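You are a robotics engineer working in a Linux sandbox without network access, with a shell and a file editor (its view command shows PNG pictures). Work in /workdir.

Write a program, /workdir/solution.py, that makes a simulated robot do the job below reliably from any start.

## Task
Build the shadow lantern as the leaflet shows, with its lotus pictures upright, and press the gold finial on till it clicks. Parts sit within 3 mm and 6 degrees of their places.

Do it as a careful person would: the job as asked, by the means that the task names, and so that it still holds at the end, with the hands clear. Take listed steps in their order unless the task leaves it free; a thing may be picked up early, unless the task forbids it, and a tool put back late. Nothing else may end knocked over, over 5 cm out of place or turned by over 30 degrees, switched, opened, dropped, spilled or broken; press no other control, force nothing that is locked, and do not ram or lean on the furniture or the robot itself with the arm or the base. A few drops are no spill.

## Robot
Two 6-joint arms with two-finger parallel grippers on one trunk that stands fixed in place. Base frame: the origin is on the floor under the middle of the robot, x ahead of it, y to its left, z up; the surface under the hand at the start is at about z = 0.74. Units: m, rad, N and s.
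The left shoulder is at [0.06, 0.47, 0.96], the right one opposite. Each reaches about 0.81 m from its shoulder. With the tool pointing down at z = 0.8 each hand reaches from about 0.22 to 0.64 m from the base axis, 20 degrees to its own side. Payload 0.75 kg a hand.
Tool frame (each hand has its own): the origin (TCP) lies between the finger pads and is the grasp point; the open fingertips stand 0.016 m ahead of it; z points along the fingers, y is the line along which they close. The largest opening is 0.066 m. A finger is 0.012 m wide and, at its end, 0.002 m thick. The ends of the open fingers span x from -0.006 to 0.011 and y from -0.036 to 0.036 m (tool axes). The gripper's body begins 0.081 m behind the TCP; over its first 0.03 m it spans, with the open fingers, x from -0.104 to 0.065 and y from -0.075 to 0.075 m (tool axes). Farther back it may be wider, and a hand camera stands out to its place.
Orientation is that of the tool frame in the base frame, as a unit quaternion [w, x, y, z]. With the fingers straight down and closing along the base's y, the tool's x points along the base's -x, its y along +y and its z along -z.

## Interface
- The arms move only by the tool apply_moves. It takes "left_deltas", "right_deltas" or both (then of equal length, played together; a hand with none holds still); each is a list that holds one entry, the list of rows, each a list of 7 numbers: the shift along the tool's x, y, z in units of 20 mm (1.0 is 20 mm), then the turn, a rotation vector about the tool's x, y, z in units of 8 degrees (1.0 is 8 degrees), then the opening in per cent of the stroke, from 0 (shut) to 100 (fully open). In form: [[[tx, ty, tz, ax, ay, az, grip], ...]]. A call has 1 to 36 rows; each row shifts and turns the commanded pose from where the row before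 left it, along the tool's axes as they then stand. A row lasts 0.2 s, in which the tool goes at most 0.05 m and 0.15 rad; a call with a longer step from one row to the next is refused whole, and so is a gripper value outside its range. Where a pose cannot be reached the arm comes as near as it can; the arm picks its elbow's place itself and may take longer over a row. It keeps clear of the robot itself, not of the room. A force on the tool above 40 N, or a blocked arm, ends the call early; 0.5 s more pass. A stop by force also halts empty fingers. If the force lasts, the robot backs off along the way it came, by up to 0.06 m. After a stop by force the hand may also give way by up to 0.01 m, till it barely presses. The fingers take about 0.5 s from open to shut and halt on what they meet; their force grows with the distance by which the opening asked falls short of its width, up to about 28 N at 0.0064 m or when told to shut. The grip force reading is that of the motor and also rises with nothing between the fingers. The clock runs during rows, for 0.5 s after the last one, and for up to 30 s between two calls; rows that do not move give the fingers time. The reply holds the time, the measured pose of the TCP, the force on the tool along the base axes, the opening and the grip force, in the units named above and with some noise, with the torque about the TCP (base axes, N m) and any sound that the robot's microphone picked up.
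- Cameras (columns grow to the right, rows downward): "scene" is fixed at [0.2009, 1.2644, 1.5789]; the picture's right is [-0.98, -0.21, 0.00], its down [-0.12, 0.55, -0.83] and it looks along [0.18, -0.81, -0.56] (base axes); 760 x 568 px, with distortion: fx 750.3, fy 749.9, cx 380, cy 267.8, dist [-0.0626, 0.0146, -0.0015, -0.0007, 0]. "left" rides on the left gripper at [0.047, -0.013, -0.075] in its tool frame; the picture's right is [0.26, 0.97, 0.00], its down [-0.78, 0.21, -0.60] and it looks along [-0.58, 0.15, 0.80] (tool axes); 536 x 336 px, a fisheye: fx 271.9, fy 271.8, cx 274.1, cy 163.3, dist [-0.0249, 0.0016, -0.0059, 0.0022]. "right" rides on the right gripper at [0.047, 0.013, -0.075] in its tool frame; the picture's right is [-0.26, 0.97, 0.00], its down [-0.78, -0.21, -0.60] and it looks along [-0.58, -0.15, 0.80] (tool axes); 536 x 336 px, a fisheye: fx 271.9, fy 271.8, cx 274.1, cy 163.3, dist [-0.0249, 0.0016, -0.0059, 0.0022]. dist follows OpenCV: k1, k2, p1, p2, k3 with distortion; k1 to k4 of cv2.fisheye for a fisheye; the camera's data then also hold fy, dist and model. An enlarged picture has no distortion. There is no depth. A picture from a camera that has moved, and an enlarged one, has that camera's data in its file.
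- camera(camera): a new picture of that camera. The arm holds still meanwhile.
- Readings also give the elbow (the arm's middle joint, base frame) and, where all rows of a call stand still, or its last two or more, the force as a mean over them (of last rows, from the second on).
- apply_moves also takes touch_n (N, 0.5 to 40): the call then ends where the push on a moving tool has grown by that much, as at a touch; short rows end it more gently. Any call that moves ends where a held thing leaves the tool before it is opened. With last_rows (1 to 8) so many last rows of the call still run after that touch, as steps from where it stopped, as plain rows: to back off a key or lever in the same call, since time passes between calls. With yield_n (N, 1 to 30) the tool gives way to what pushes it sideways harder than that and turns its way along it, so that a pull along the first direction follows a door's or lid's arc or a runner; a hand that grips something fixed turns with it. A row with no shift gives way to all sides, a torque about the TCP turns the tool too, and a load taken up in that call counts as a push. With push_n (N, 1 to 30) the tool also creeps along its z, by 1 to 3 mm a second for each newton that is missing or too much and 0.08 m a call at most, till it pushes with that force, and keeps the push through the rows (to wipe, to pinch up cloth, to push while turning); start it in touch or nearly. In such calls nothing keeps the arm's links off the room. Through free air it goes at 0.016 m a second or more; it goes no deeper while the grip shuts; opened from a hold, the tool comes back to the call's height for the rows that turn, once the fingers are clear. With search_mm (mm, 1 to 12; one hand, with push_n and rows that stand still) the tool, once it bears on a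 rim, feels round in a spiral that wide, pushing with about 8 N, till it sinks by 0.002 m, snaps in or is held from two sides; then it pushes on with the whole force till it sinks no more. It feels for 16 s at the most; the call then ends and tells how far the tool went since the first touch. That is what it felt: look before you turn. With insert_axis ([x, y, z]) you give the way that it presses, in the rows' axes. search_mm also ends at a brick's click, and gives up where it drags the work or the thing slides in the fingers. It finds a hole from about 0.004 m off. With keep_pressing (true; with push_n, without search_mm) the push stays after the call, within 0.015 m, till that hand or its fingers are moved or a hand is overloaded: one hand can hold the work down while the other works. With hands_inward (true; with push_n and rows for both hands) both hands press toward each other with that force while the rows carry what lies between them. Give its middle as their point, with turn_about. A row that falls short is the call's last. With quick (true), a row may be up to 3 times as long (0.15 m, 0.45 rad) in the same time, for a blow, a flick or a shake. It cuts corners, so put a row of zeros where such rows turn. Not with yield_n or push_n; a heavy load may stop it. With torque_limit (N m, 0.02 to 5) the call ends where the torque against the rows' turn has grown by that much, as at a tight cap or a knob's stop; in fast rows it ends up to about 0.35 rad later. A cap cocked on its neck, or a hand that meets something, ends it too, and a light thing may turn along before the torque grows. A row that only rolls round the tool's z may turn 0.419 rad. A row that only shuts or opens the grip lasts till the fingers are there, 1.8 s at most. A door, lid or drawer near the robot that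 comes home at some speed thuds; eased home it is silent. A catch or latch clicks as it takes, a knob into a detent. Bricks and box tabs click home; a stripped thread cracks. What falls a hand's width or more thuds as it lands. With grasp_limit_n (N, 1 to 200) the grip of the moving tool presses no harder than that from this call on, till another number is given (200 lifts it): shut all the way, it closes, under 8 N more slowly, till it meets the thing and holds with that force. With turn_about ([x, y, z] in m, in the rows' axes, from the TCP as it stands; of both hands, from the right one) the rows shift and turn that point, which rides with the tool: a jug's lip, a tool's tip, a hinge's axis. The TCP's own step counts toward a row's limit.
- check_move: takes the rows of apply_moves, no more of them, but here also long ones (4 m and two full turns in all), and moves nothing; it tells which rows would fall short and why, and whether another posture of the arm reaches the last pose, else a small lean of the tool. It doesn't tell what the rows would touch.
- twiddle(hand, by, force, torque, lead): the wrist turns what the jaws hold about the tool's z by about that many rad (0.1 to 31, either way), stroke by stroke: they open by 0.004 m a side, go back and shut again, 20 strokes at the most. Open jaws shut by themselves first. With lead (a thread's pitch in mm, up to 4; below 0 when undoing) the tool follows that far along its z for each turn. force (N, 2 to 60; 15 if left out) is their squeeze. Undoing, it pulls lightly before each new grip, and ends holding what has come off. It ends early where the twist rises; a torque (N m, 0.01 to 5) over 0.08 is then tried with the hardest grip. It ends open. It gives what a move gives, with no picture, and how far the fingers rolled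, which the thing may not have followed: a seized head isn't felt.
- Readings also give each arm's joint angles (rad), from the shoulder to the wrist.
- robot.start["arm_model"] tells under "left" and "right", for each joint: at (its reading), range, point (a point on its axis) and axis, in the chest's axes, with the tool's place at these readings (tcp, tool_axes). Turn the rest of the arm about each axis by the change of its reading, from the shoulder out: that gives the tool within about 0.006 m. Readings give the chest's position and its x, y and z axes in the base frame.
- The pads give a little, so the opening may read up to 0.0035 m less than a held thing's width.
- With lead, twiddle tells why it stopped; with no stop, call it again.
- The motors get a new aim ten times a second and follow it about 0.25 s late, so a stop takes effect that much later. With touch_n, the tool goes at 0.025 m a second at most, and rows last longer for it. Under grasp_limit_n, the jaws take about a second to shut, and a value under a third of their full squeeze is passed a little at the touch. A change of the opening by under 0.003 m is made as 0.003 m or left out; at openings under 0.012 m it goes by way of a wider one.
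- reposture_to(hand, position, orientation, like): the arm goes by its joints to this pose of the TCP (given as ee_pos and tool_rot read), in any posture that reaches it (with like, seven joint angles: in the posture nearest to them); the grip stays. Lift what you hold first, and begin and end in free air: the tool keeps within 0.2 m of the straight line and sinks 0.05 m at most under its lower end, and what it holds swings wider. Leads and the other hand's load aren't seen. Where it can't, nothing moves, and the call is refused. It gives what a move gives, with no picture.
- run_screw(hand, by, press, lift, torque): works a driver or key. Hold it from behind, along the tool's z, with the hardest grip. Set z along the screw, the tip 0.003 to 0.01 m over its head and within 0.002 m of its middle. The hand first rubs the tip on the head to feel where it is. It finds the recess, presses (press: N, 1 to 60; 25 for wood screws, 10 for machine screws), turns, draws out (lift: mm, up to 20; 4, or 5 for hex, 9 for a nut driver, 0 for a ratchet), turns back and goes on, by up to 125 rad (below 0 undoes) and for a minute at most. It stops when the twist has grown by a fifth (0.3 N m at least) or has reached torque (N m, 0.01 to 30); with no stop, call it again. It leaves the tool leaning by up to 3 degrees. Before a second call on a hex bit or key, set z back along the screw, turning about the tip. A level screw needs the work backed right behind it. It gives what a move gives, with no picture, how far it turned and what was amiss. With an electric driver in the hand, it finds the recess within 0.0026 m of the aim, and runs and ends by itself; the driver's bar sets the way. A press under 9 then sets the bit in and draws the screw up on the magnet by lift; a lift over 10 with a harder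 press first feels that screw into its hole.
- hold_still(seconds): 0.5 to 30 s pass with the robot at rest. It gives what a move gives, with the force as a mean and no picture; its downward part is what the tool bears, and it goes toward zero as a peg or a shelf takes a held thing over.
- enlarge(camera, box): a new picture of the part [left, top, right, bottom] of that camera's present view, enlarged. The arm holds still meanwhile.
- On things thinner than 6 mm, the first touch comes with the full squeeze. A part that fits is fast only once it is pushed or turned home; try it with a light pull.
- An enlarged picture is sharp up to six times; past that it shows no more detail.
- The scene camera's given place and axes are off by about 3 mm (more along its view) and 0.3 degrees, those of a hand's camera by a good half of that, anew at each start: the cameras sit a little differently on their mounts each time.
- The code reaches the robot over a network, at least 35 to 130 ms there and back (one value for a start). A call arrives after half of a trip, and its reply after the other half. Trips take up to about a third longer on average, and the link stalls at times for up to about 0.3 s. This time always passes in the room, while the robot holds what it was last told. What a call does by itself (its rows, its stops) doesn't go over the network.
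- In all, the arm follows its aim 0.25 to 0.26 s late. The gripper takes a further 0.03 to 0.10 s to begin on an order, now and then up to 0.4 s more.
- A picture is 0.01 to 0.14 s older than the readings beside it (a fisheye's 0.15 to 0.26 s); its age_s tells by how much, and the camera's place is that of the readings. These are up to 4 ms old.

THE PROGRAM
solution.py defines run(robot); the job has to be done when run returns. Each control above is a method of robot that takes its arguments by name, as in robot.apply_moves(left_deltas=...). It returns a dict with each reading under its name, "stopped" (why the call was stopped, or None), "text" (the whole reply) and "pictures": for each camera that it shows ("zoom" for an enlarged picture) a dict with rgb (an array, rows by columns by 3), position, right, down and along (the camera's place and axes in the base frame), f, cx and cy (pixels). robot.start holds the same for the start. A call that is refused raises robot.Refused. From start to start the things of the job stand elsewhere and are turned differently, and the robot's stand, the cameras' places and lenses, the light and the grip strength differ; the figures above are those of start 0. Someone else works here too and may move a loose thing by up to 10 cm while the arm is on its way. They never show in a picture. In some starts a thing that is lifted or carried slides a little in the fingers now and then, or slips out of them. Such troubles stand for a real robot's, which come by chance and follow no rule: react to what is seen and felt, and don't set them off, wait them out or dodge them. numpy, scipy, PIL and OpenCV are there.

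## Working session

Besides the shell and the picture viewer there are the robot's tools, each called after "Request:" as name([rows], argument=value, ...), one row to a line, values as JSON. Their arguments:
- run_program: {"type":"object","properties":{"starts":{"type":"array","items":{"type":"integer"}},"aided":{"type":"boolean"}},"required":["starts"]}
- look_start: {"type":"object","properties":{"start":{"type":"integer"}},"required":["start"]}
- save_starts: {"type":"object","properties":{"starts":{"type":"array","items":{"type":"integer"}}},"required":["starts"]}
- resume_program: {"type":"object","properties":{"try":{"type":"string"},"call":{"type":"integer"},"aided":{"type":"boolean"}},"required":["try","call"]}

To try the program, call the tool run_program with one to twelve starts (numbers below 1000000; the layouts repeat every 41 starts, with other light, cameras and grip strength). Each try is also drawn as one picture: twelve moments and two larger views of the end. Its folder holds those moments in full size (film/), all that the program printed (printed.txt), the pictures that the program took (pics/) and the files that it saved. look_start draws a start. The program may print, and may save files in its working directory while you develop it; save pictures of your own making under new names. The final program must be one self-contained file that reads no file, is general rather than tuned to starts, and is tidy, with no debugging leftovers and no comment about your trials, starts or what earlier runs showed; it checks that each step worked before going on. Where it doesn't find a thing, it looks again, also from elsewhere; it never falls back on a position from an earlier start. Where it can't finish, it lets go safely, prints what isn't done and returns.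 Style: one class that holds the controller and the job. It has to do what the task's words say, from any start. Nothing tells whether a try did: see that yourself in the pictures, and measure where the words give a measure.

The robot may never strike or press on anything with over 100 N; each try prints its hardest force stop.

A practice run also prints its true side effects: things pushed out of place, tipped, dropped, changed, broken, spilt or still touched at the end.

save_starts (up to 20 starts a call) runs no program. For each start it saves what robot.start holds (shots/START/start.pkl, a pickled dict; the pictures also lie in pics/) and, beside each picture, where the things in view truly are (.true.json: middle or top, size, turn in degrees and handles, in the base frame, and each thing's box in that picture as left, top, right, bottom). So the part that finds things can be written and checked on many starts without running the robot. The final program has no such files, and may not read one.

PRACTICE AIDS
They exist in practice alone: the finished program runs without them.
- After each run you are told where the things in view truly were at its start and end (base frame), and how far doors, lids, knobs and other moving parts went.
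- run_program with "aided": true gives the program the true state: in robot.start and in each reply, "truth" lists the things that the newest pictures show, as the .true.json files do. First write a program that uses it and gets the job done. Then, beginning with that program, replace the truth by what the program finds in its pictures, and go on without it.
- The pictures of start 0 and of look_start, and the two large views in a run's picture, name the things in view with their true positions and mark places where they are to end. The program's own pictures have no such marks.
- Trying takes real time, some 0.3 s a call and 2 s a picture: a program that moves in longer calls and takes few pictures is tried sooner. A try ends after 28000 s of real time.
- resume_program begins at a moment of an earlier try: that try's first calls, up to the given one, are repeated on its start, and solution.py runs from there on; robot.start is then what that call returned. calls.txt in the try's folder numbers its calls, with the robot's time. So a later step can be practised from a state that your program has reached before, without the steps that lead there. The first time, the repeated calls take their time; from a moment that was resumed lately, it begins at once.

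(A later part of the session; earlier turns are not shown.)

View /workdir/tmp/m.png

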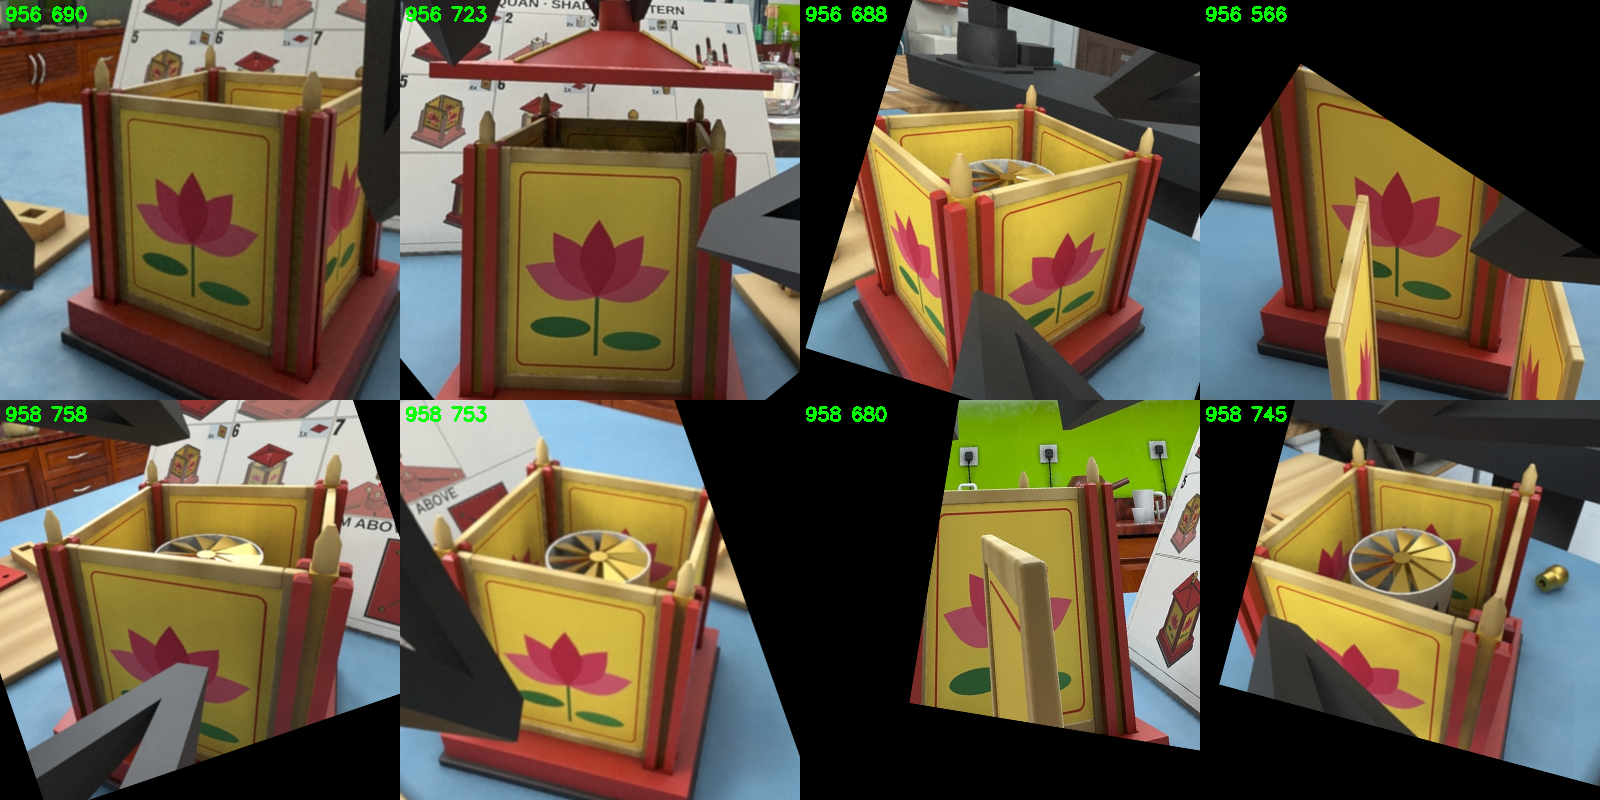

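```bash
cd /workdir
cmp solution.py backup/057/solution.py && echo same; df -h /workdir | tail -1
```

```text
same
/dev/vda        252G   18G   64G  22% /
```

Request:
run_program(starts=[985,986,987,988,989,990,991,992,994,998,1001,1002])

```text
start 985: the program ran to its end; ended at 1581 s after 767 calls; force stops 0; side effects: none; picture: runs/058_start985/film.png
truly, at the start (base frame, m): lantern base middle [0.388, -0.009, 0.799], turned -95.0 degrees; lantern post middle [0.452, 0.328, 0.827], turned -93.0 degrees; lantern post middle [0.448, 0.268, 0.827], turned -93.0 degrees; lantern post middle [0.445, 0.208, 0.827], turned -93.0 degrees; lantern post middle [0.442, 0.148, 0.827], turned -93.0 degrees; lantern roof middle [0.276, 0.365, 0.776], turned 30.0 degrees; lotus panel middle [0.371, -0.235, 0.809], turned -91.0 degrees; lotus panel middle [0.369, -0.367, 0.809], turned -91.0 degrees; lotus panel middle [0.441, -0.236, 0.809], turned -91.0 degrees; lotus panel middle [0.439, -0.368, 0.809], turned -91.0 degrees; battery tea light middle [0.559, -0.34, 0.764], turned 67.0 degrees; battery tea light middle [0.335, -0.172, 0.773], turned 40.0 degrees; shadow drum middle [0.217, -0.223, 0.778], turned 167.0 degrees; lantern finial middle [0.222, -0.003, 0.751], turned -122.0 degrees; lantern panel board middle [0.327, -0.3, 0.753], turned -91.0 degrees; lantern post board middle [0.342, 0.244, 0.753], turned -93.0 degrees
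truly, at the end (base frame, m): lantern base middle [0.388, -0.009, 0.799], turned -95.0 degrees; lantern post middle [0.448, 0.041, 0.825], turned -96.0 degrees; lantern post middle [0.438, -0.069, 0.825], turned -6.0 degrees; lantern post middle [0.338, 0.051, 0.825], turned 174.0 degrees; lantern post middle [0.328, -0.059, 0.825], turned 174.0 degrees; lantern roof middle [0.388, -0.009, 0.914], turned -96.0 degrees; lotus panel middle [0.394, 0.045, 0.827], turned 175.0 degrees; lotus panel middle [0.443, -0.015, 0.827], turned -96.0 degrees; lotus panel middle [0.384, -0.063, 0.827], turned 175.0 degrees; lotus panel middle [0.333, -0.004, 0.827], turned -96.0 degrees; battery tea light middle [0.39, 0.019, 0.771], turned -157.0 degrees; shadow drum middle [0.388, -0.009, 0.834], turned 41.0 degrees; lantern finial middle [0.388, -0.009, 0.949], turned 12.0 degrees; lantern panel board middle [0.327, -0.3, 0.753], turned -91.0 degrees
Trying again, since the right arm has no free way.
The lantern is built.

start 986: the program ran to its end; ended at 1658 s after 794 calls; force stops 0; side effects: none; picture: runs/058_start986/film.png
truly, at the start (base frame, m): lantern base middle [0.447, 0.051, 0.799], turned -93.0 degrees; lantern post middle [0.499, 0.44, 0.827], turned -97.0 degrees; lantern post middle [0.491, 0.381, 0.827], turned -97.0 degrees; lantern post middle [0.484, 0.321, 0.827], turned -97.0 degrees; lantern post middle [0.476, 0.262, 0.827], turned -97.0 degrees; lantern roof middle [0.357, 0.494, 0.776], turned -96.0 degrees; lotus panel middle [0.428, -0.116, 0.809], turned -89.0 degrees; lotus panel middle [0.431, -0.248, 0.809], turned -89.0 degrees; lotus panel middle [0.498, -0.114, 0.809], turned -89.0 degrees; lotus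 panel middle [0.501, -0.246, 0.809], turned -89.0 degrees; battery tea light middle [0.36, -0.231, 0.773], turned 122.0 degrees; battery tea light middle [0.317, -0.007, 0.764], turned -158.0 degrees; shadow drum middle [0.669, -0.227, 0.768], turned -172.0 degrees; lantern finial middle [0.345, 0.241, 0.761], turned -50.0 degrees; lantern panel board middle [0.386, -0.183, 0.753], turned -89.0 degrees; lantern post board middle [0.383, 0.364, 0.753], turned -97.0 degrees
truly, at the end (base frame, m): lantern base middle [0.447, 0.051, 0.799], turned -93.0 degrees; lantern post middle [0.499, -0.007, 0.825], turned -3.0 degrees; lantern post middle [0.505, 0.103, 0.825], turned -93.0 degrees; lantern post middle [0.389, -0.001, 0.825], turned 177.0 degrees; lantern post middle [0.395, 0.108, 0.825], turned -93.0 degrees; lantern roof middle [0.447, 0.05, 0.914], turned 87.0 degrees; lotus panel middle [0.45, 0.105, 0.827], turned -3.0 degrees; lotus panel middle [0.502, 0.047, 0.827], turned -93.0 degrees; lotus panel middle [0.392, 0.054, 0.827], turned -93.0 degrees; lotus panel middle [0.445, -0.004, 0.827], turned 177.0 degrees; battery tea light middle [0.446, 0.024, 0.771], turned -138.0 degrees; battery tea light middle [0.447, 0.077, 0.771], turned -176.0 degrees; shadow drum middle [0.446, 0.051, 0.834], turned -134.0 degrees; lantern finial middle [0.447, 0.05, 0.949], turned -165.0 degrees; lantern post board middle [0.383, 0.364, 0.753], turned -97.0 degrees; cake box leaflet middle [0.33, -0.751, 0.873], turned 0.0 degrees
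Trying again, since the left arm was halted: the roof 1 has slipped out.
Trying again, since the left arm was halted: the roof 1 has slipped out.
The lantern is built.

start 987: the program ran to its end; ended at 1799 s after 829 calls; force stops 0; side effects: none; picture: runs/058_start987/film.png
truly, at the start (base frame, m): lantern base middle [0.397, 0.012, 0.799], turned -63.0 degrees; lantern post middle [0.45, 0.372, 0.827], turned -92.0 degrees; lantern post middle [0.448, 0.312, 0.827], turned -92.0 degrees; lantern post middle [0.446, 0.252, 0.827], turned -92.0 degrees; lantern post middle [0.444, 0.192, 0.827], turned -92.0 degrees; lantern roof middle [0.296, 0.409, 0.776], turned -92.0 degrees; lotus panel middle [0.394, -0.206, 0.809], turned -91.0 degrees; lotus panel middle [0.391, -0.338, 0.809], turned -91.0 degrees; lotus panel middle [0.464, -0.208, 0.809], turned -91.0 degrees; lotus panel middle [0.461, -0.34, 0.809], turned -91.0 degrees; battery tea light middle [0.284, -0.397, 0.773], turned 139.0 degrees; battery tea light middle [0.227, -0.004, 0.764], turned -51.0 degrees; shadow drum middle [0.523, -0.325, 0.773], turned 1.0 degrees; lantern finial middle [0.403, 0.22, 0.761], turned 45.0 degrees; lantern panel board middle [0.349, -0.271, 0.753], turned -91.0 degrees; lantern post board middle [0.342, 0.286, 0.753], turned -92.0 degrees
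truly, at the end (base frame, m): lantern base middle [0.398, 0.011, 0.799], turned -63.0 degrees; lantern post middle [0.471, -0.013, 0.825], turned -63.0 degrees; lantern post middle [0.422, 0.085, 0.825], turned -154.0 degrees; lantern post middle [0.374, -0.064, 0.825], turned -63.0 degrees; lantern post middle [0.323, 0.035, 0.825], turned -153.0 degrees; lantern roof middle [0.398, 0.011, 0.914], turned 116.0 degrees; lotus panel middle [0.349, -0.014, 0.827], turned -63.0 degrees; lotus panel middle [0.447, 0.036, 0.827], turned -63.0 degrees; lotus panel middle [0.372, 0.06, 0.827], turned -153.0 degrees; lotus panel middle [0.423, -0.038, 0.827], turned -153.0 degrees; battery tea light middle [0.386, 0.034, 0.771], turned 59.0 degrees; lantern finial middle [0.398, 0.011, 0.949], turned 19.0 degrees; lantern post board middle [0.342, 0.285, 0.753], turned -92.0 degrees
The lantern is built.

start 988: the program ran to its end; ended at 1642 s after 801 calls; force stops 0; side effects: none; picture: runs/058_start988/film.png
truly, at the start (base frame, m): lantern base middle [0.465, 0.015, 0.799], turned -97.0 degrees; lantern post middle [0.491, 0.364, 0.827], turned -92.0 degrees; lantern post middle [0.49, 0.304, 0.827], turned -92.0 degrees; lantern post middle [0.488, 0.244, 0.827], turned -92.0 degrees; lantern post middle [0.486, 0.184, 0.827], turned -92.0 degrees; lantern roof middle [0.321, 0.276, 0.776], turned -109.0 degrees; lotus panel middle [0.43, -0.245, 0.809], turned -85.0 degrees; lotus panel middle [0.442, -0.377, 0.809], turned -85.0 degrees; lotus panel middle [0.5, -0.239, 0.809], turned -85.0 degrees; lotus panel middle [0.512, -0.371, 0.809], turned -85.0 degrees; battery tea light middle [0.283, -0.476, 0.764], turned 34.0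 degrees; battery tea light middle [0.353, -0.334, 0.773], turned -31.0 degrees; shadow drum middle [0.281, -0.052, 0.768], turned -177.0 degrees; lantern finial middle [0.444, 0.216, 0.761], turned -126.0 degrees; lantern post board middle [0.384, 0.277, 0.753], turned -92.0 degrees; lantern panel board middle [0.393, -0.315, 0.753], turned -85.0 degrees
truly, at the end (base frame, m): lantern base middle [0.463, 0.01, 0.799], turned -96.0 degrees; lantern post middle [0.524, 0.059, 0.825], turned -6.0 degrees; lantern post middle [0.511, -0.05, 0.825], turned -7.0 degrees; lantern post middle [0.402, -0.038, 0.825], turned -96.0 degrees; lantern post middle [0.415, 0.071, 0.825], turned -96.0 degrees; lantern roof middle [0.464, 0.009, 0.914], turned 84.0 degrees; lotus panel middle [0.457, -0.044, 0.827], turned 174.0 degrees; lotus panel middle [0.409, 0.017, 0.827], turned -96.0 degrees; lotus panel middle [0.469, 0.065, 0.827], turned -7.0 degrees; shadow drum middle [0.463, 0.01, 0.834], turned -172.0 degrees; lantern finial middle [0.464, 0.009, 0.949], turned -144.0 degrees; lantern panel board middle [0.393, -0.315, 0.753], turned -85.0 degrees
The lantern is built.

start 989: the program ran to its end; ended at 1589 s after 762 calls; force stops 0; side effects: none; picture: runs/058_start989/film.png
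truly, at the start (base frame, m): lantern base middle [0.385, 0.119, 0.799], turned -73.0 degrees; lantern post middle [0.426, 0.502, 0.827], turned -90.0 degrees; lantern post middle [0.426, 0.442, 0.827], turned -90.0 degrees; lantern post middle [0.427, 0.382, 0.827], turned -90.0 degrees; lantern post middle [0.427, 0.322, 0.827], turned -90.0 degrees; lantern roof middle [0.286, 0.474, 0.776], turned -61.0 degrees; lotus panel middle [0.393, -0.074, 0.809], turned -90.0 degrees; lotus panel middle [0.393, -0.206, 0.809], turned -90.0 degrees; lotus panel middle [0.463, -0.074, 0.809], turned -90.0 degrees; lotus panel middle [0.463, -0.206, 0.809], turned -90.0 degrees; battery tea light middle [0.208, 0.058, 0.764], turned -8.0 degrees; battery tea light middle [0.251, -0.257, 0.773], turned 45.0 degrees; shadow drum middle [0.335, -0.331, 0.768], turned 61.0 degrees; lantern finial middle [0.228, 0.222, 0.751], turned 95.0 degrees; shadow lantern leaflet middle [0.655, 0.152, 0.873], turned -89.0 degrees; lantern panel board middle [0.35, -0.14, 0.753], turned -90.0 degrees
truly, at the end (base frame, m): lantern base middle [0.385, 0.119, 0.799], turned -73.0 degrees; lantern post middle [0.349, 0.05, 0.825], turned -163.0 degrees; lantern post middle [0.454, 0.082, 0.825], turned -163.0 degrees; lantern post middle [0.421, 0.188, 0.825], turned -163.0 degrees; lantern post middle [0.316, 0.155, 0.825], turned -163.0 degrees; lantern roof middle [0.386, 0.12, 0.914], turned -163.0 degrees; lotus panel middle [0.333, 0.103, 0.827], turned -73.0 degrees; lotus panel middle [0.402, 0.066, 0.827], turned -163.0 degrees; lotus panel middle [0.369, 0.171, 0.827], turned 17.0 degrees; lotus panel middle [0.438, 0.135, 0.827], turned -73.0 degrees; lantern finial middle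 [0.386, 0.12, 0.949], turned 159.0 degrees; cake box leaflet middle [0.28, -0.701, 0.873], turned 0.0 degrees; lantern post board middle [0.321, 0.411, 0.753], turned -90.0 degrees
The lantern is built.

start 990: the program ran to its end; ended at 1539 s after 756 calls; force stops 0; side effects: none; picture: runs/058_start990/film.png
truly, at the start (base frame, m): lantern base middle [0.397, 0.174, 0.799], turned -91.0 degrees; lantern post middle [0.501, 0.534, 0.827], turned -97.0 degrees; lantern post middle [0.494, 0.474, 0.827], turned -97.0 degrees; lantern post middle [0.487, 0.415, 0.827], turned -97.0 degrees; lantern post middle [0.479, 0.355, 0.827], turned -97.0 degrees; lantern roof middle [0.363, 0.565, 0.776], turned -92.0 degrees; lotus panel middle [0.443, -0.024, 0.809], turned -90.0 degrees; lotus panel middle [0.443, -0.156, 0.809], turned -90.0 degrees; lotus panel middle [0.513, -0.024, 0.809], turned -90.0 degrees; lotus panel middle [0.513, -0.156, 0.809], turned -90.0 degrees; battery tea light middle [0.338, -0.252, 0.764], turned 31.0 degrees; battery tea light middle [0.503, -0.25, 0.764], turned -6.0 degrees; shadow drum middle [0.254, 0.033, 0.774], turned 95.0 degrees; lantern finial middle [0.559, 0.485, 0.751], turned 84.0 degrees; lantern panel board middle [0.4, -0.09, 0.753], turned -90.0 degrees; lantern post board middle [0.386, 0.457, 0.753], turned -97.0 degrees
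truly, at the end (base frame, m): lantern base middle [0.397, 0.177, 0.799], turned -91.0 degrees; lantern post middle [0.343, 0.232, 0.825], turned -91.0 degrees; lantern post middle [0.341, 0.122, 0.825], turned 179.0 degrees; lantern post middle [0.451, 0.121, 0.825], turned -90.0 degrees; lantern post middle [0.453, 0.231, 0.825], turned -91.0 degrees; lantern roof middle [0.398, 0.177, 0.915], turned 179.0 degrees; lotus panel middle [0.398, 0.231, 0.827], turned -1.0 degrees; lotus panel middle [0.452, 0.176, 0.827], turned -91.0 degrees; lotus panel middle [0.342, 0.178, 0.827], turned -91.0 degrees; lotus panel middle [0.397, 0.122, 0.827], turned -1.0 degrees; battery tea light middle [0.397, 0.15, 0.771], turned -30.0 degrees; battery tea light middle [0.398, 0.203, 0.771], turned -38.0 degrees; shadow drum middle [0.398, 0.177, 0.834], turned 93.0 degrees; lantern finial middle [0.398, 0.177, 0.949], turned 35.0 degrees; cake box leaflet middle [0.33, -0.651, 0.873], turned 0.0 degrees; lantern post board middle [0.386, 0.457, 0.753], turned -97.0 degrees
The lantern is built.

start 991: the program ran to its end; ended at 2047 s after 966 calls; force stops 0; side effects: none; picture: runs/058_start991/film.png
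truly, at the start (base frame, m): lantern base middle [0.462, 0.0, 0.799], turned -86.0 degrees; lantern post middle [0.561, 0.368, 0.827], turned -90.0 degrees; lantern post middle [0.561, 0.308, 0.827], turned -90.0 degrees; lantern post middle [0.562, 0.248, 0.827], turned -90.0 degrees; lantern post middle [0.562, 0.188, 0.827], turned -90.0 degrees; lantern roof middle [0.388, 0.346, 0.776], turned -131.0 degrees; lotus panel middle [0.492, -0.22, 0.809], turned -90.0 degrees; lotus panel middle [0.492, -0.352, 0.809], turned -90.0 degrees; lotus panel middle [0.562, -0.22, 0.809], turned -90.0 degrees; lotus panel middle [0.562, -0.352, 0.809], turned -90.0 degrees; battery tea light middle [0.38, -0.115, 0.755], turned 180.0 degrees; battery tea light middle [0.397, -0.45, 0.764], turned -126.0 degrees; shadow drum middle [0.627, -0.311, 0.773], turned -159.0 degrees; lantern finial middle [0.454, 0.109, 0.751], turned 167.0 degrees; lantern panel board middle [0.449, -0.287, 0.753], turned -90.0 degrees
truly, at the end (base frame, m): lantern base middle [0.462, 0.0, 0.799], turned -86.0 degrees; lantern post middle [0.52, -0.051, 0.825], turned -86.0 degrees; lantern post middle [0.513, 0.059, 0.825], turned -176.0 degrees; lantern post middle [0.403, 0.051, 0.825], turned -177.0 degrees; lantern post middle [0.411, -0.059, 0.825], turned -176.0 degrees; lantern roof middle [0.461, 0.0, 0.914], turned 4.0 degrees; lotus panel middle [0.407, -0.004, 0.827], turned -86.0 degrees; lotus panel middle [0.517, 0.004, 0.827], turned -86.0 degrees; lotus panel middle [0.458, 0.055, 0.827], turned -176.0 degrees; lotus panel middle [0.466, -0.054, 0.827], turned -176.0 degrees; lantern finial middle [0.461, 0.0, 0.949], turned 81.0 degrees
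Trying again, since the right hand has met something.
The lantern is built.

start 992: the program ran to its end; ended at 1567 s after 739 calls; force stops 0; side effects: none; picture: runs/058_start992/film.png
truly, at the start (base frame, m): lantern base middle [0.452, 0.006, 0.799], turned -102.0 degrees; lantern post middle [0.475, 0.427, 0.827], turned -91.0 degrees; lantern post middle [0.474, 0.367, 0.827], turned -91.0 degrees; lantern post middle [0.473, 0.307, 0.827], turned -91.0 degrees; lantern post middle [0.472, 0.247, 0.827], turned -91.0 degrees; lantern roof middle [0.324, 0.483, 0.775], turned -40.0 degrees; lotus panel middle [0.443, -0.174, 0.809], turned -90.0 degrees; lotus panel middle [0.443, -0.306, 0.809], turned -90.0 degrees; lotus panel middle [0.513, -0.174, 0.809], turned -90.0 degrees; lotus panel middle [0.513, -0.306, 0.809], turned -90.0 degrees; battery tea light middle [0.595, -0.307, 0.764], turned 83.0 degrees; battery tea light middle [0.354, -0.402, 0.764], turned 4.0 degrees; shadow drum middle [0.288, -0.099, 0.776], turned -133.0 degrees; lantern finial middle [0.361, 0.132, 0.751], turned -110.0 degrees; lantern panel board middle [0.4, -0.24, 0.753], turned -90.0 degrees; lantern post board middle [0.369, 0.338, 0.753], turned -91.0 degrees
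truly, at the end (base frame, m): lantern base middle [0.452, 0.005, 0.799], turned -102.0 degrees; lantern post middle [0.517, 0.047, 0.825], turned -12.0 degrees; lantern post middle [0.494, -0.06, 0.825], turned -12.0 degrees; lantern post middle [0.386, -0.037, 0.825], turned -103.0 degrees; lantern post middle [0.41, 0.071, 0.825], turned -102.0 degrees; lantern roof middle [0.451, 0.004, 0.914], turned 168.0 degrees; lotus panel middle [0.441, -0.048, 0.827], turned 168.0 degrees; lotus panel middle [0.506, -0.007, 0.827], turned -103.0 degrees; lotus panel middle [0.398, 0.017, 0.827], turned -102.0 degrees; battery tea light middle [0.445, -0.021, 0.771], turned -48.0 degrees; shadow drum middle [0.452, 0.006, 0.834], turned -174.0 degrees; lantern finial middle [0.451, 0.004, 0.949], turned 103.0 degrees; lantern post board middle [0.369, 0.338, 0.753], turned -91.0 degrees
The lantern is built.

start 994: the program ran to its end; ended at 1633 s after 782 calls; force stops 0; side effects: none; picture: runs/058_start994/film.png
truly, at the start (base frame, m): lantern base middle [0.461, 0.169, 0.799], turned -91.0 degrees; lantern post middle [0.488, 0.551, 0.827], turned -88.0 degrees; lantern post middle [0.49, 0.491, 0.827], turned -88.0 degrees; lantern post middle [0.491, 0.431, 0.827], turned -88.0 degrees; lantern post middle [0.493, 0.371, 0.827], turned -88.0 degrees; lantern roof middle [0.359, 0.506, 0.776], turned -62.0 degrees; lotus panel middle [0.443, -0.024, 0.809], turned -90.0 degrees; lotus panel middle [0.443, -0.156, 0.809], turned -90.0 degrees; lotus panel middle [0.513, -0.024, 0.809], turned -90.0 degrees; lotus panel middle [0.513, -0.156, 0.809], turned -90.0 degrees; battery tea light middle [0.378, -0.251, 0.764], turned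 176.0 degrees; battery tea light middle [0.401, 0.076, 0.762], turned -7.0 degrees; shadow drum middle [0.272, -0.093, 0.778], turned -156.0 degrees; lantern finial middle [0.266, 0.287, 0.751], turned -127.0 degrees; lantern panel board middle [0.4, -0.09, 0.753], turned -90.0 degrees; lantern post board middle [0.385, 0.459, 0.753], turned -88.0 degrees
truly, at the end (base frame, m): lantern base middle [0.461, 0.168, 0.799], turned -91.0 degrees; lantern post middle [0.405, 0.114, 0.825], turned -91.0 degrees; lantern post middle [0.516, 0.112, 0.825], turned -91.0 degrees; lantern post middle [0.517, 0.222, 0.825], turned -91.0 degrees; lantern post middle [0.407, 0.224, 0.825], turned -91.0 degrees; lantern roof middle [0.462, 0.167, 0.914], turned -91.0 degrees; lotus panel middle [0.463, 0.223, 0.827], turned -1.0 degrees; lotus panel middle [0.517, 0.167, 0.827], turned -91.0 degrees; lotus panel middle [0.406, 0.169, 0.827], turned -91.0 degrees; lotus panel middle [0.461, 0.113, 0.827], turned -1.0 degrees; battery tea light middle [0.462, 0.142, 0.771], turned -11.0 degrees; battery tea light middle [0.462, 0.196, 0.771], turned -169.0 degrees; shadow drum middle [0.462, 0.168, 0.834], turned -114.0 degrees; lantern finial middle [0.462, 0.167, 0.949], turned 13.0 degrees; cake box leaflet middle [0.33, -0.651, 0.873], turned 0.0 degrees; lantern post board middle [0.385, 0.459, 0.753], turned -88.0 degrees
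The lantern is built.

start 998: the program ran to its end; ended at 1925 s after 871 calls; force stops 0; side effects: none; picture: runs/058_start998/film.png
truly, at the start (base frame, m): lantern base middle [0.408, 0.057, 0.799], turned -88.0 degrees; lantern post middle [0.444, 0.391, 0.827], turned -93.0 degrees; lantern post middle [0.441, 0.331, 0.827], turned -93.0 degrees; lantern post middle [0.438, 0.271, 0.827], turned -93.0 degrees; lantern post middle [0.436, 0.211, 0.827], turned -93.0 degrees; lantern roof middle [0.294, 0.446, 0.776], turned -41.0 degrees; lotus panel middle [0.394, -0.173, 0.809], turned -96.0 degrees; lotus panel middle [0.379, -0.304, 0.809], turned -96.0 degrees; lotus panel middle [0.464, -0.18, 0.809], turned -96.0 degrees; lotus panel middle [0.449, -0.312, 0.809], turned -96.0 degrees; battery tea light middle [0.221, 0.026, 0.764], turned -30.0 degrees; battery tea light middle [0.223, -0.37, 0.764], turned -20.0 degrees; shadow drum middle [0.22, -0.141, 0.778], turned -25.0 degrees; lantern finial middle [0.202, -0.055, 0.751], turned -149.0 degrees; lantern post board middle [0.335, 0.306, 0.753], turned -93.0 degrees; shadow lantern leaflet middle [0.651, 0.017, 0.873], turned -94.0 degrees
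truly, at the end (base frame, m): lantern base middle [0.41, 0.057, 0.799], turned -88.0 degrees; lantern post middle [0.467, 0.0, 0.826], turned -88.0 degrees; lantern post middle [0.357, -0.002, 0.826], turned -179.0 degrees; lantern post middle [0.466, 0.117, 0.826], turned -88.0 degrees; lantern post middle [0.351, 0.11, 0.826], turned -178.0 degrees; lantern roof middle [0.294, 0.446, 0.776], turned -41.0 degrees; lotus panel middle [0.354, 0.054, 0.827], turned -87.0 degrees; lotus panel middle [0.412, -0.001, 0.827], turned 1.0 degrees; lotus panel middle [0.407, 0.113, 0.827], turned -177.0 degrees; lotus panel middle [0.468, 0.061, 0.84], turned -89.0 degrees; battery tea light middle [0.409, 0.084, 0.772], turned 57.0 degrees; shadow drum middle [0.411, 0.057, 0.834], turned -138.0 degrees; lantern finial middle [0.261, 0.303, 0.761], turned 121.0 degrees; lantern post board middle [0.335, 0.306, 0.753], turned -93.0 degrees
Trying again, since the panel 1 was not seen clearly.
Trying again, since the panel 1 was not seen clearly.
Trying again, since the panel 1 was not seen clearly.
Trying again, since the panel 2 was not seen clearly.
Trying again, since the panel 2 was not seen clearly.
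Trying again, since the panel 2 was not seen clearly.
Trying again, since the panel 2 was not seen clearly.
Trying again, since the panel 2 was not seen clearly.
Trying again, since the panel 2 was not seen clearly.
Trying again, since the right arm has no free way.
Trying again, since the panel 2 was not seen clearly.
Trying again, since the panel 2 was not seen clearly.
Giving up, since the panel 2 could not be put in its place.
Not in place: panel, roof, finial.

start 1001: the program ran to its end; ended at 1607 s after 778 calls; force stops 0; side effects: none; picture: runs/058_start1001/film.png
truly, at the start (base frame, m): lantern base middle [0.447, -0.043, 0.799], turned -67.0 degrees; lantern post middle [0.494, 0.316, 0.827], turned -87.0 degrees; lantern post middle [0.497, 0.256, 0.827], turned -87.0 degrees; lantern post middle [0.501, 0.196, 0.827], turned -87.0 degrees; lantern post middle [0.504, 0.136, 0.827], turned -87.0 degrees; lantern roof middle [0.333, 0.369, 0.775], turned 68.0 degrees; lotus panel middle [0.449, -0.258, 0.809], turned -93.0 degrees; lotus panel middle [0.443, -0.389, 0.809], turned -93.0 degrees; lotus panel middle [0.519, -0.261, 0.809], turned -93.0 degrees; lotus panel middle [0.513, -0.392, 0.809], turned -93.0 degrees; battery tea light middle [0.414, -0.388, 0.773], turned -6.0 degrees; battery tea light middle [0.592, -0.41, 0.755], turned -91.0 degrees; shadow drum middle [0.281, -0.177, 0.775], turned -72.0 degrees; lantern finial middle [0.243, -0.016, 0.751], turned 152.0 degrees; lantern post board middle [0.394, 0.22, 0.753], turned -87.0 degrees; lantern panel board middle [0.403, -0.322, 0.753], turned -93.0 degrees
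truly, at the end (base frame, m): lantern base middle [0.447, -0.043, 0.799], turned -67.0 degrees; lantern post middle [0.52, -0.071, 0.825], turned -67.0 degrees; lantern post middle [0.476, 0.029, 0.825], turned -156.0 degrees; lantern post middle [0.375, -0.014, 0.825], turned -156.0 degrees; lantern post middle [0.419, -0.115, 0.825], turned 113.0 degrees; lantern roof middle [0.447, -0.043, 0.914], turned -66.0 degrees; lotus panel middle [0.426, 0.007, 0.827], turned -157.0 degrees; lotus panel middle [0.498, -0.02, 0.827], turned -67.0 degrees; lotus panel middle [0.397, -0.065, 0.827], turned 113.0 degrees; lotus panel middle [0.47, -0.093, 0.827], turned -156.0 degrees; battery tea light middle [0.437, -0.019, 0.771], turned 149.0 degrees; shadow drum middle [0.448, -0.042, 0.834], turned -122.0 degrees; lantern finial middle [0.447, -0.043, 0.949], turned -125.0 degrees; lantern panel board middle [0.402, -0.322, 0.753], turned -93.0 degrees
The lantern is built.

start 1002: the program ran to its end; ended at 886 s after 337 calls; force stops 0; side effects: none; picture: runs/058_start1002/film.png
truly, at the start (base frame, m): lantern base middle [0.453, 0.118, 0.799], turned -74.0 degrees; lantern post middle [0.547, 0.499, 0.827], turned -89.0 degrees; lantern post middle [0.547, 0.439, 0.827], turned -89.0 degrees; lantern post middle [0.548, 0.379, 0.827], turned -89.0 degrees; lantern post middle [0.549, 0.319, 0.827], turned -89.0 degrees; lantern roof middle [0.401, 0.392, 0.776], turned 170.0 degrees; lotus panel middle [0.466, -0.092, 0.809], turned -86.0 degrees; lotus panel middle [0.475, -0.223, 0.809], turned -86.0 degrees; lotus panel middle [0.536, -0.087, 0.809], turned -86.0 degrees; lotus panel middle [0.544, -0.219, 0.809], turned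 -86.0 degrees; battery tea light middle [0.32, 0.023, 0.764], turned -112.0 degrees; battery tea light middle [0.628, -0.113, 0.764], turned -4.0 degrees; shadow drum middle [0.352, -0.24, 0.778], turned 91.0 degrees; lantern finial middle [0.495, 0.556, 0.751], turned 148.0 degrees; lantern panel board middle [0.427, -0.16, 0.753], turned -86.0 degrees; lantern post board middle [0.443, 0.407, 0.753], turned -89.0 degrees
truly, at the end (base frame, m): lantern base middle [0.453, 0.118, 0.799], turned -74.0 degrees; lantern post middle [0.547, 0.499, 0.827], turned -89.0 degrees; lantern post middle [0.547, 0.439, 0.827], turned -89.0 degrees; lantern post middle [0.548, 0.379, 0.827], turned -89.0 degrees; lantern post middle [0.549, 0.319, 0.827], turned -89.0 degrees; lantern roof middle [0.401, 0.392, 0.776], turned 170.0 degrees; lotus panel middle [0.436, -0.097, 0.809], turned -87.0 degrees; lotus panel middle [0.443, -0.229, 0.809], turned -87.0 degrees; lotus panel middle [0.507, -0.092, 0.809], turned -87.0 degrees; lotus panel middle [0.512, -0.225, 0.809], turned -87.0 degrees; battery tea light middle [0.46, 0.092, 0.772], turned -107.0 degrees; battery tea light middle [0.571, -0.088, 0.764], turned 3.0 degrees; shadow drum middle [0.323, -0.244, 0.778], turned 90.0 degrees; lantern finial middle [0.495, 0.556, 0.751], turned 148.0 degrees; cake box leaflet middle [0.38, -0.701, 0.873], turned 0.0 degrees; lantern post board middle [0.443, 0.407, 0.753], turned -89.0 degrees
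Trying again, since the tea light 2 has been moved.
Trying again, since there is no way to bring the tea light 2 to its place.
Trying again, since there is no way to bring the tea light 2 to its place.
Trying again, since there is no way to bring the tea light 2 to its place.
Trying again, since there is no way to bring the tea light 2 to its place.
Trying again, since there is no way to bring the tea light 2 to its place.
Trying again, since there is no way to bring the tea light 2 to its place.
Trying again, since there is no way to bring the tea light 2 to its place.
Trying again, since there is no way to bring the tea light 2 to its place.
Trying again, since there is no way to bring the tea light 2 to its place.
Trying again, since there is no way to bring the tea light 2 to its place.
Trying again, since there is no way to bring the tea light 2 to its place.
Giving up, since the tea light 2 could not be put in its place.
Not in place: tea light, drum, post, post, post, post, panel, panel, panel, panel, roof, finial.
```

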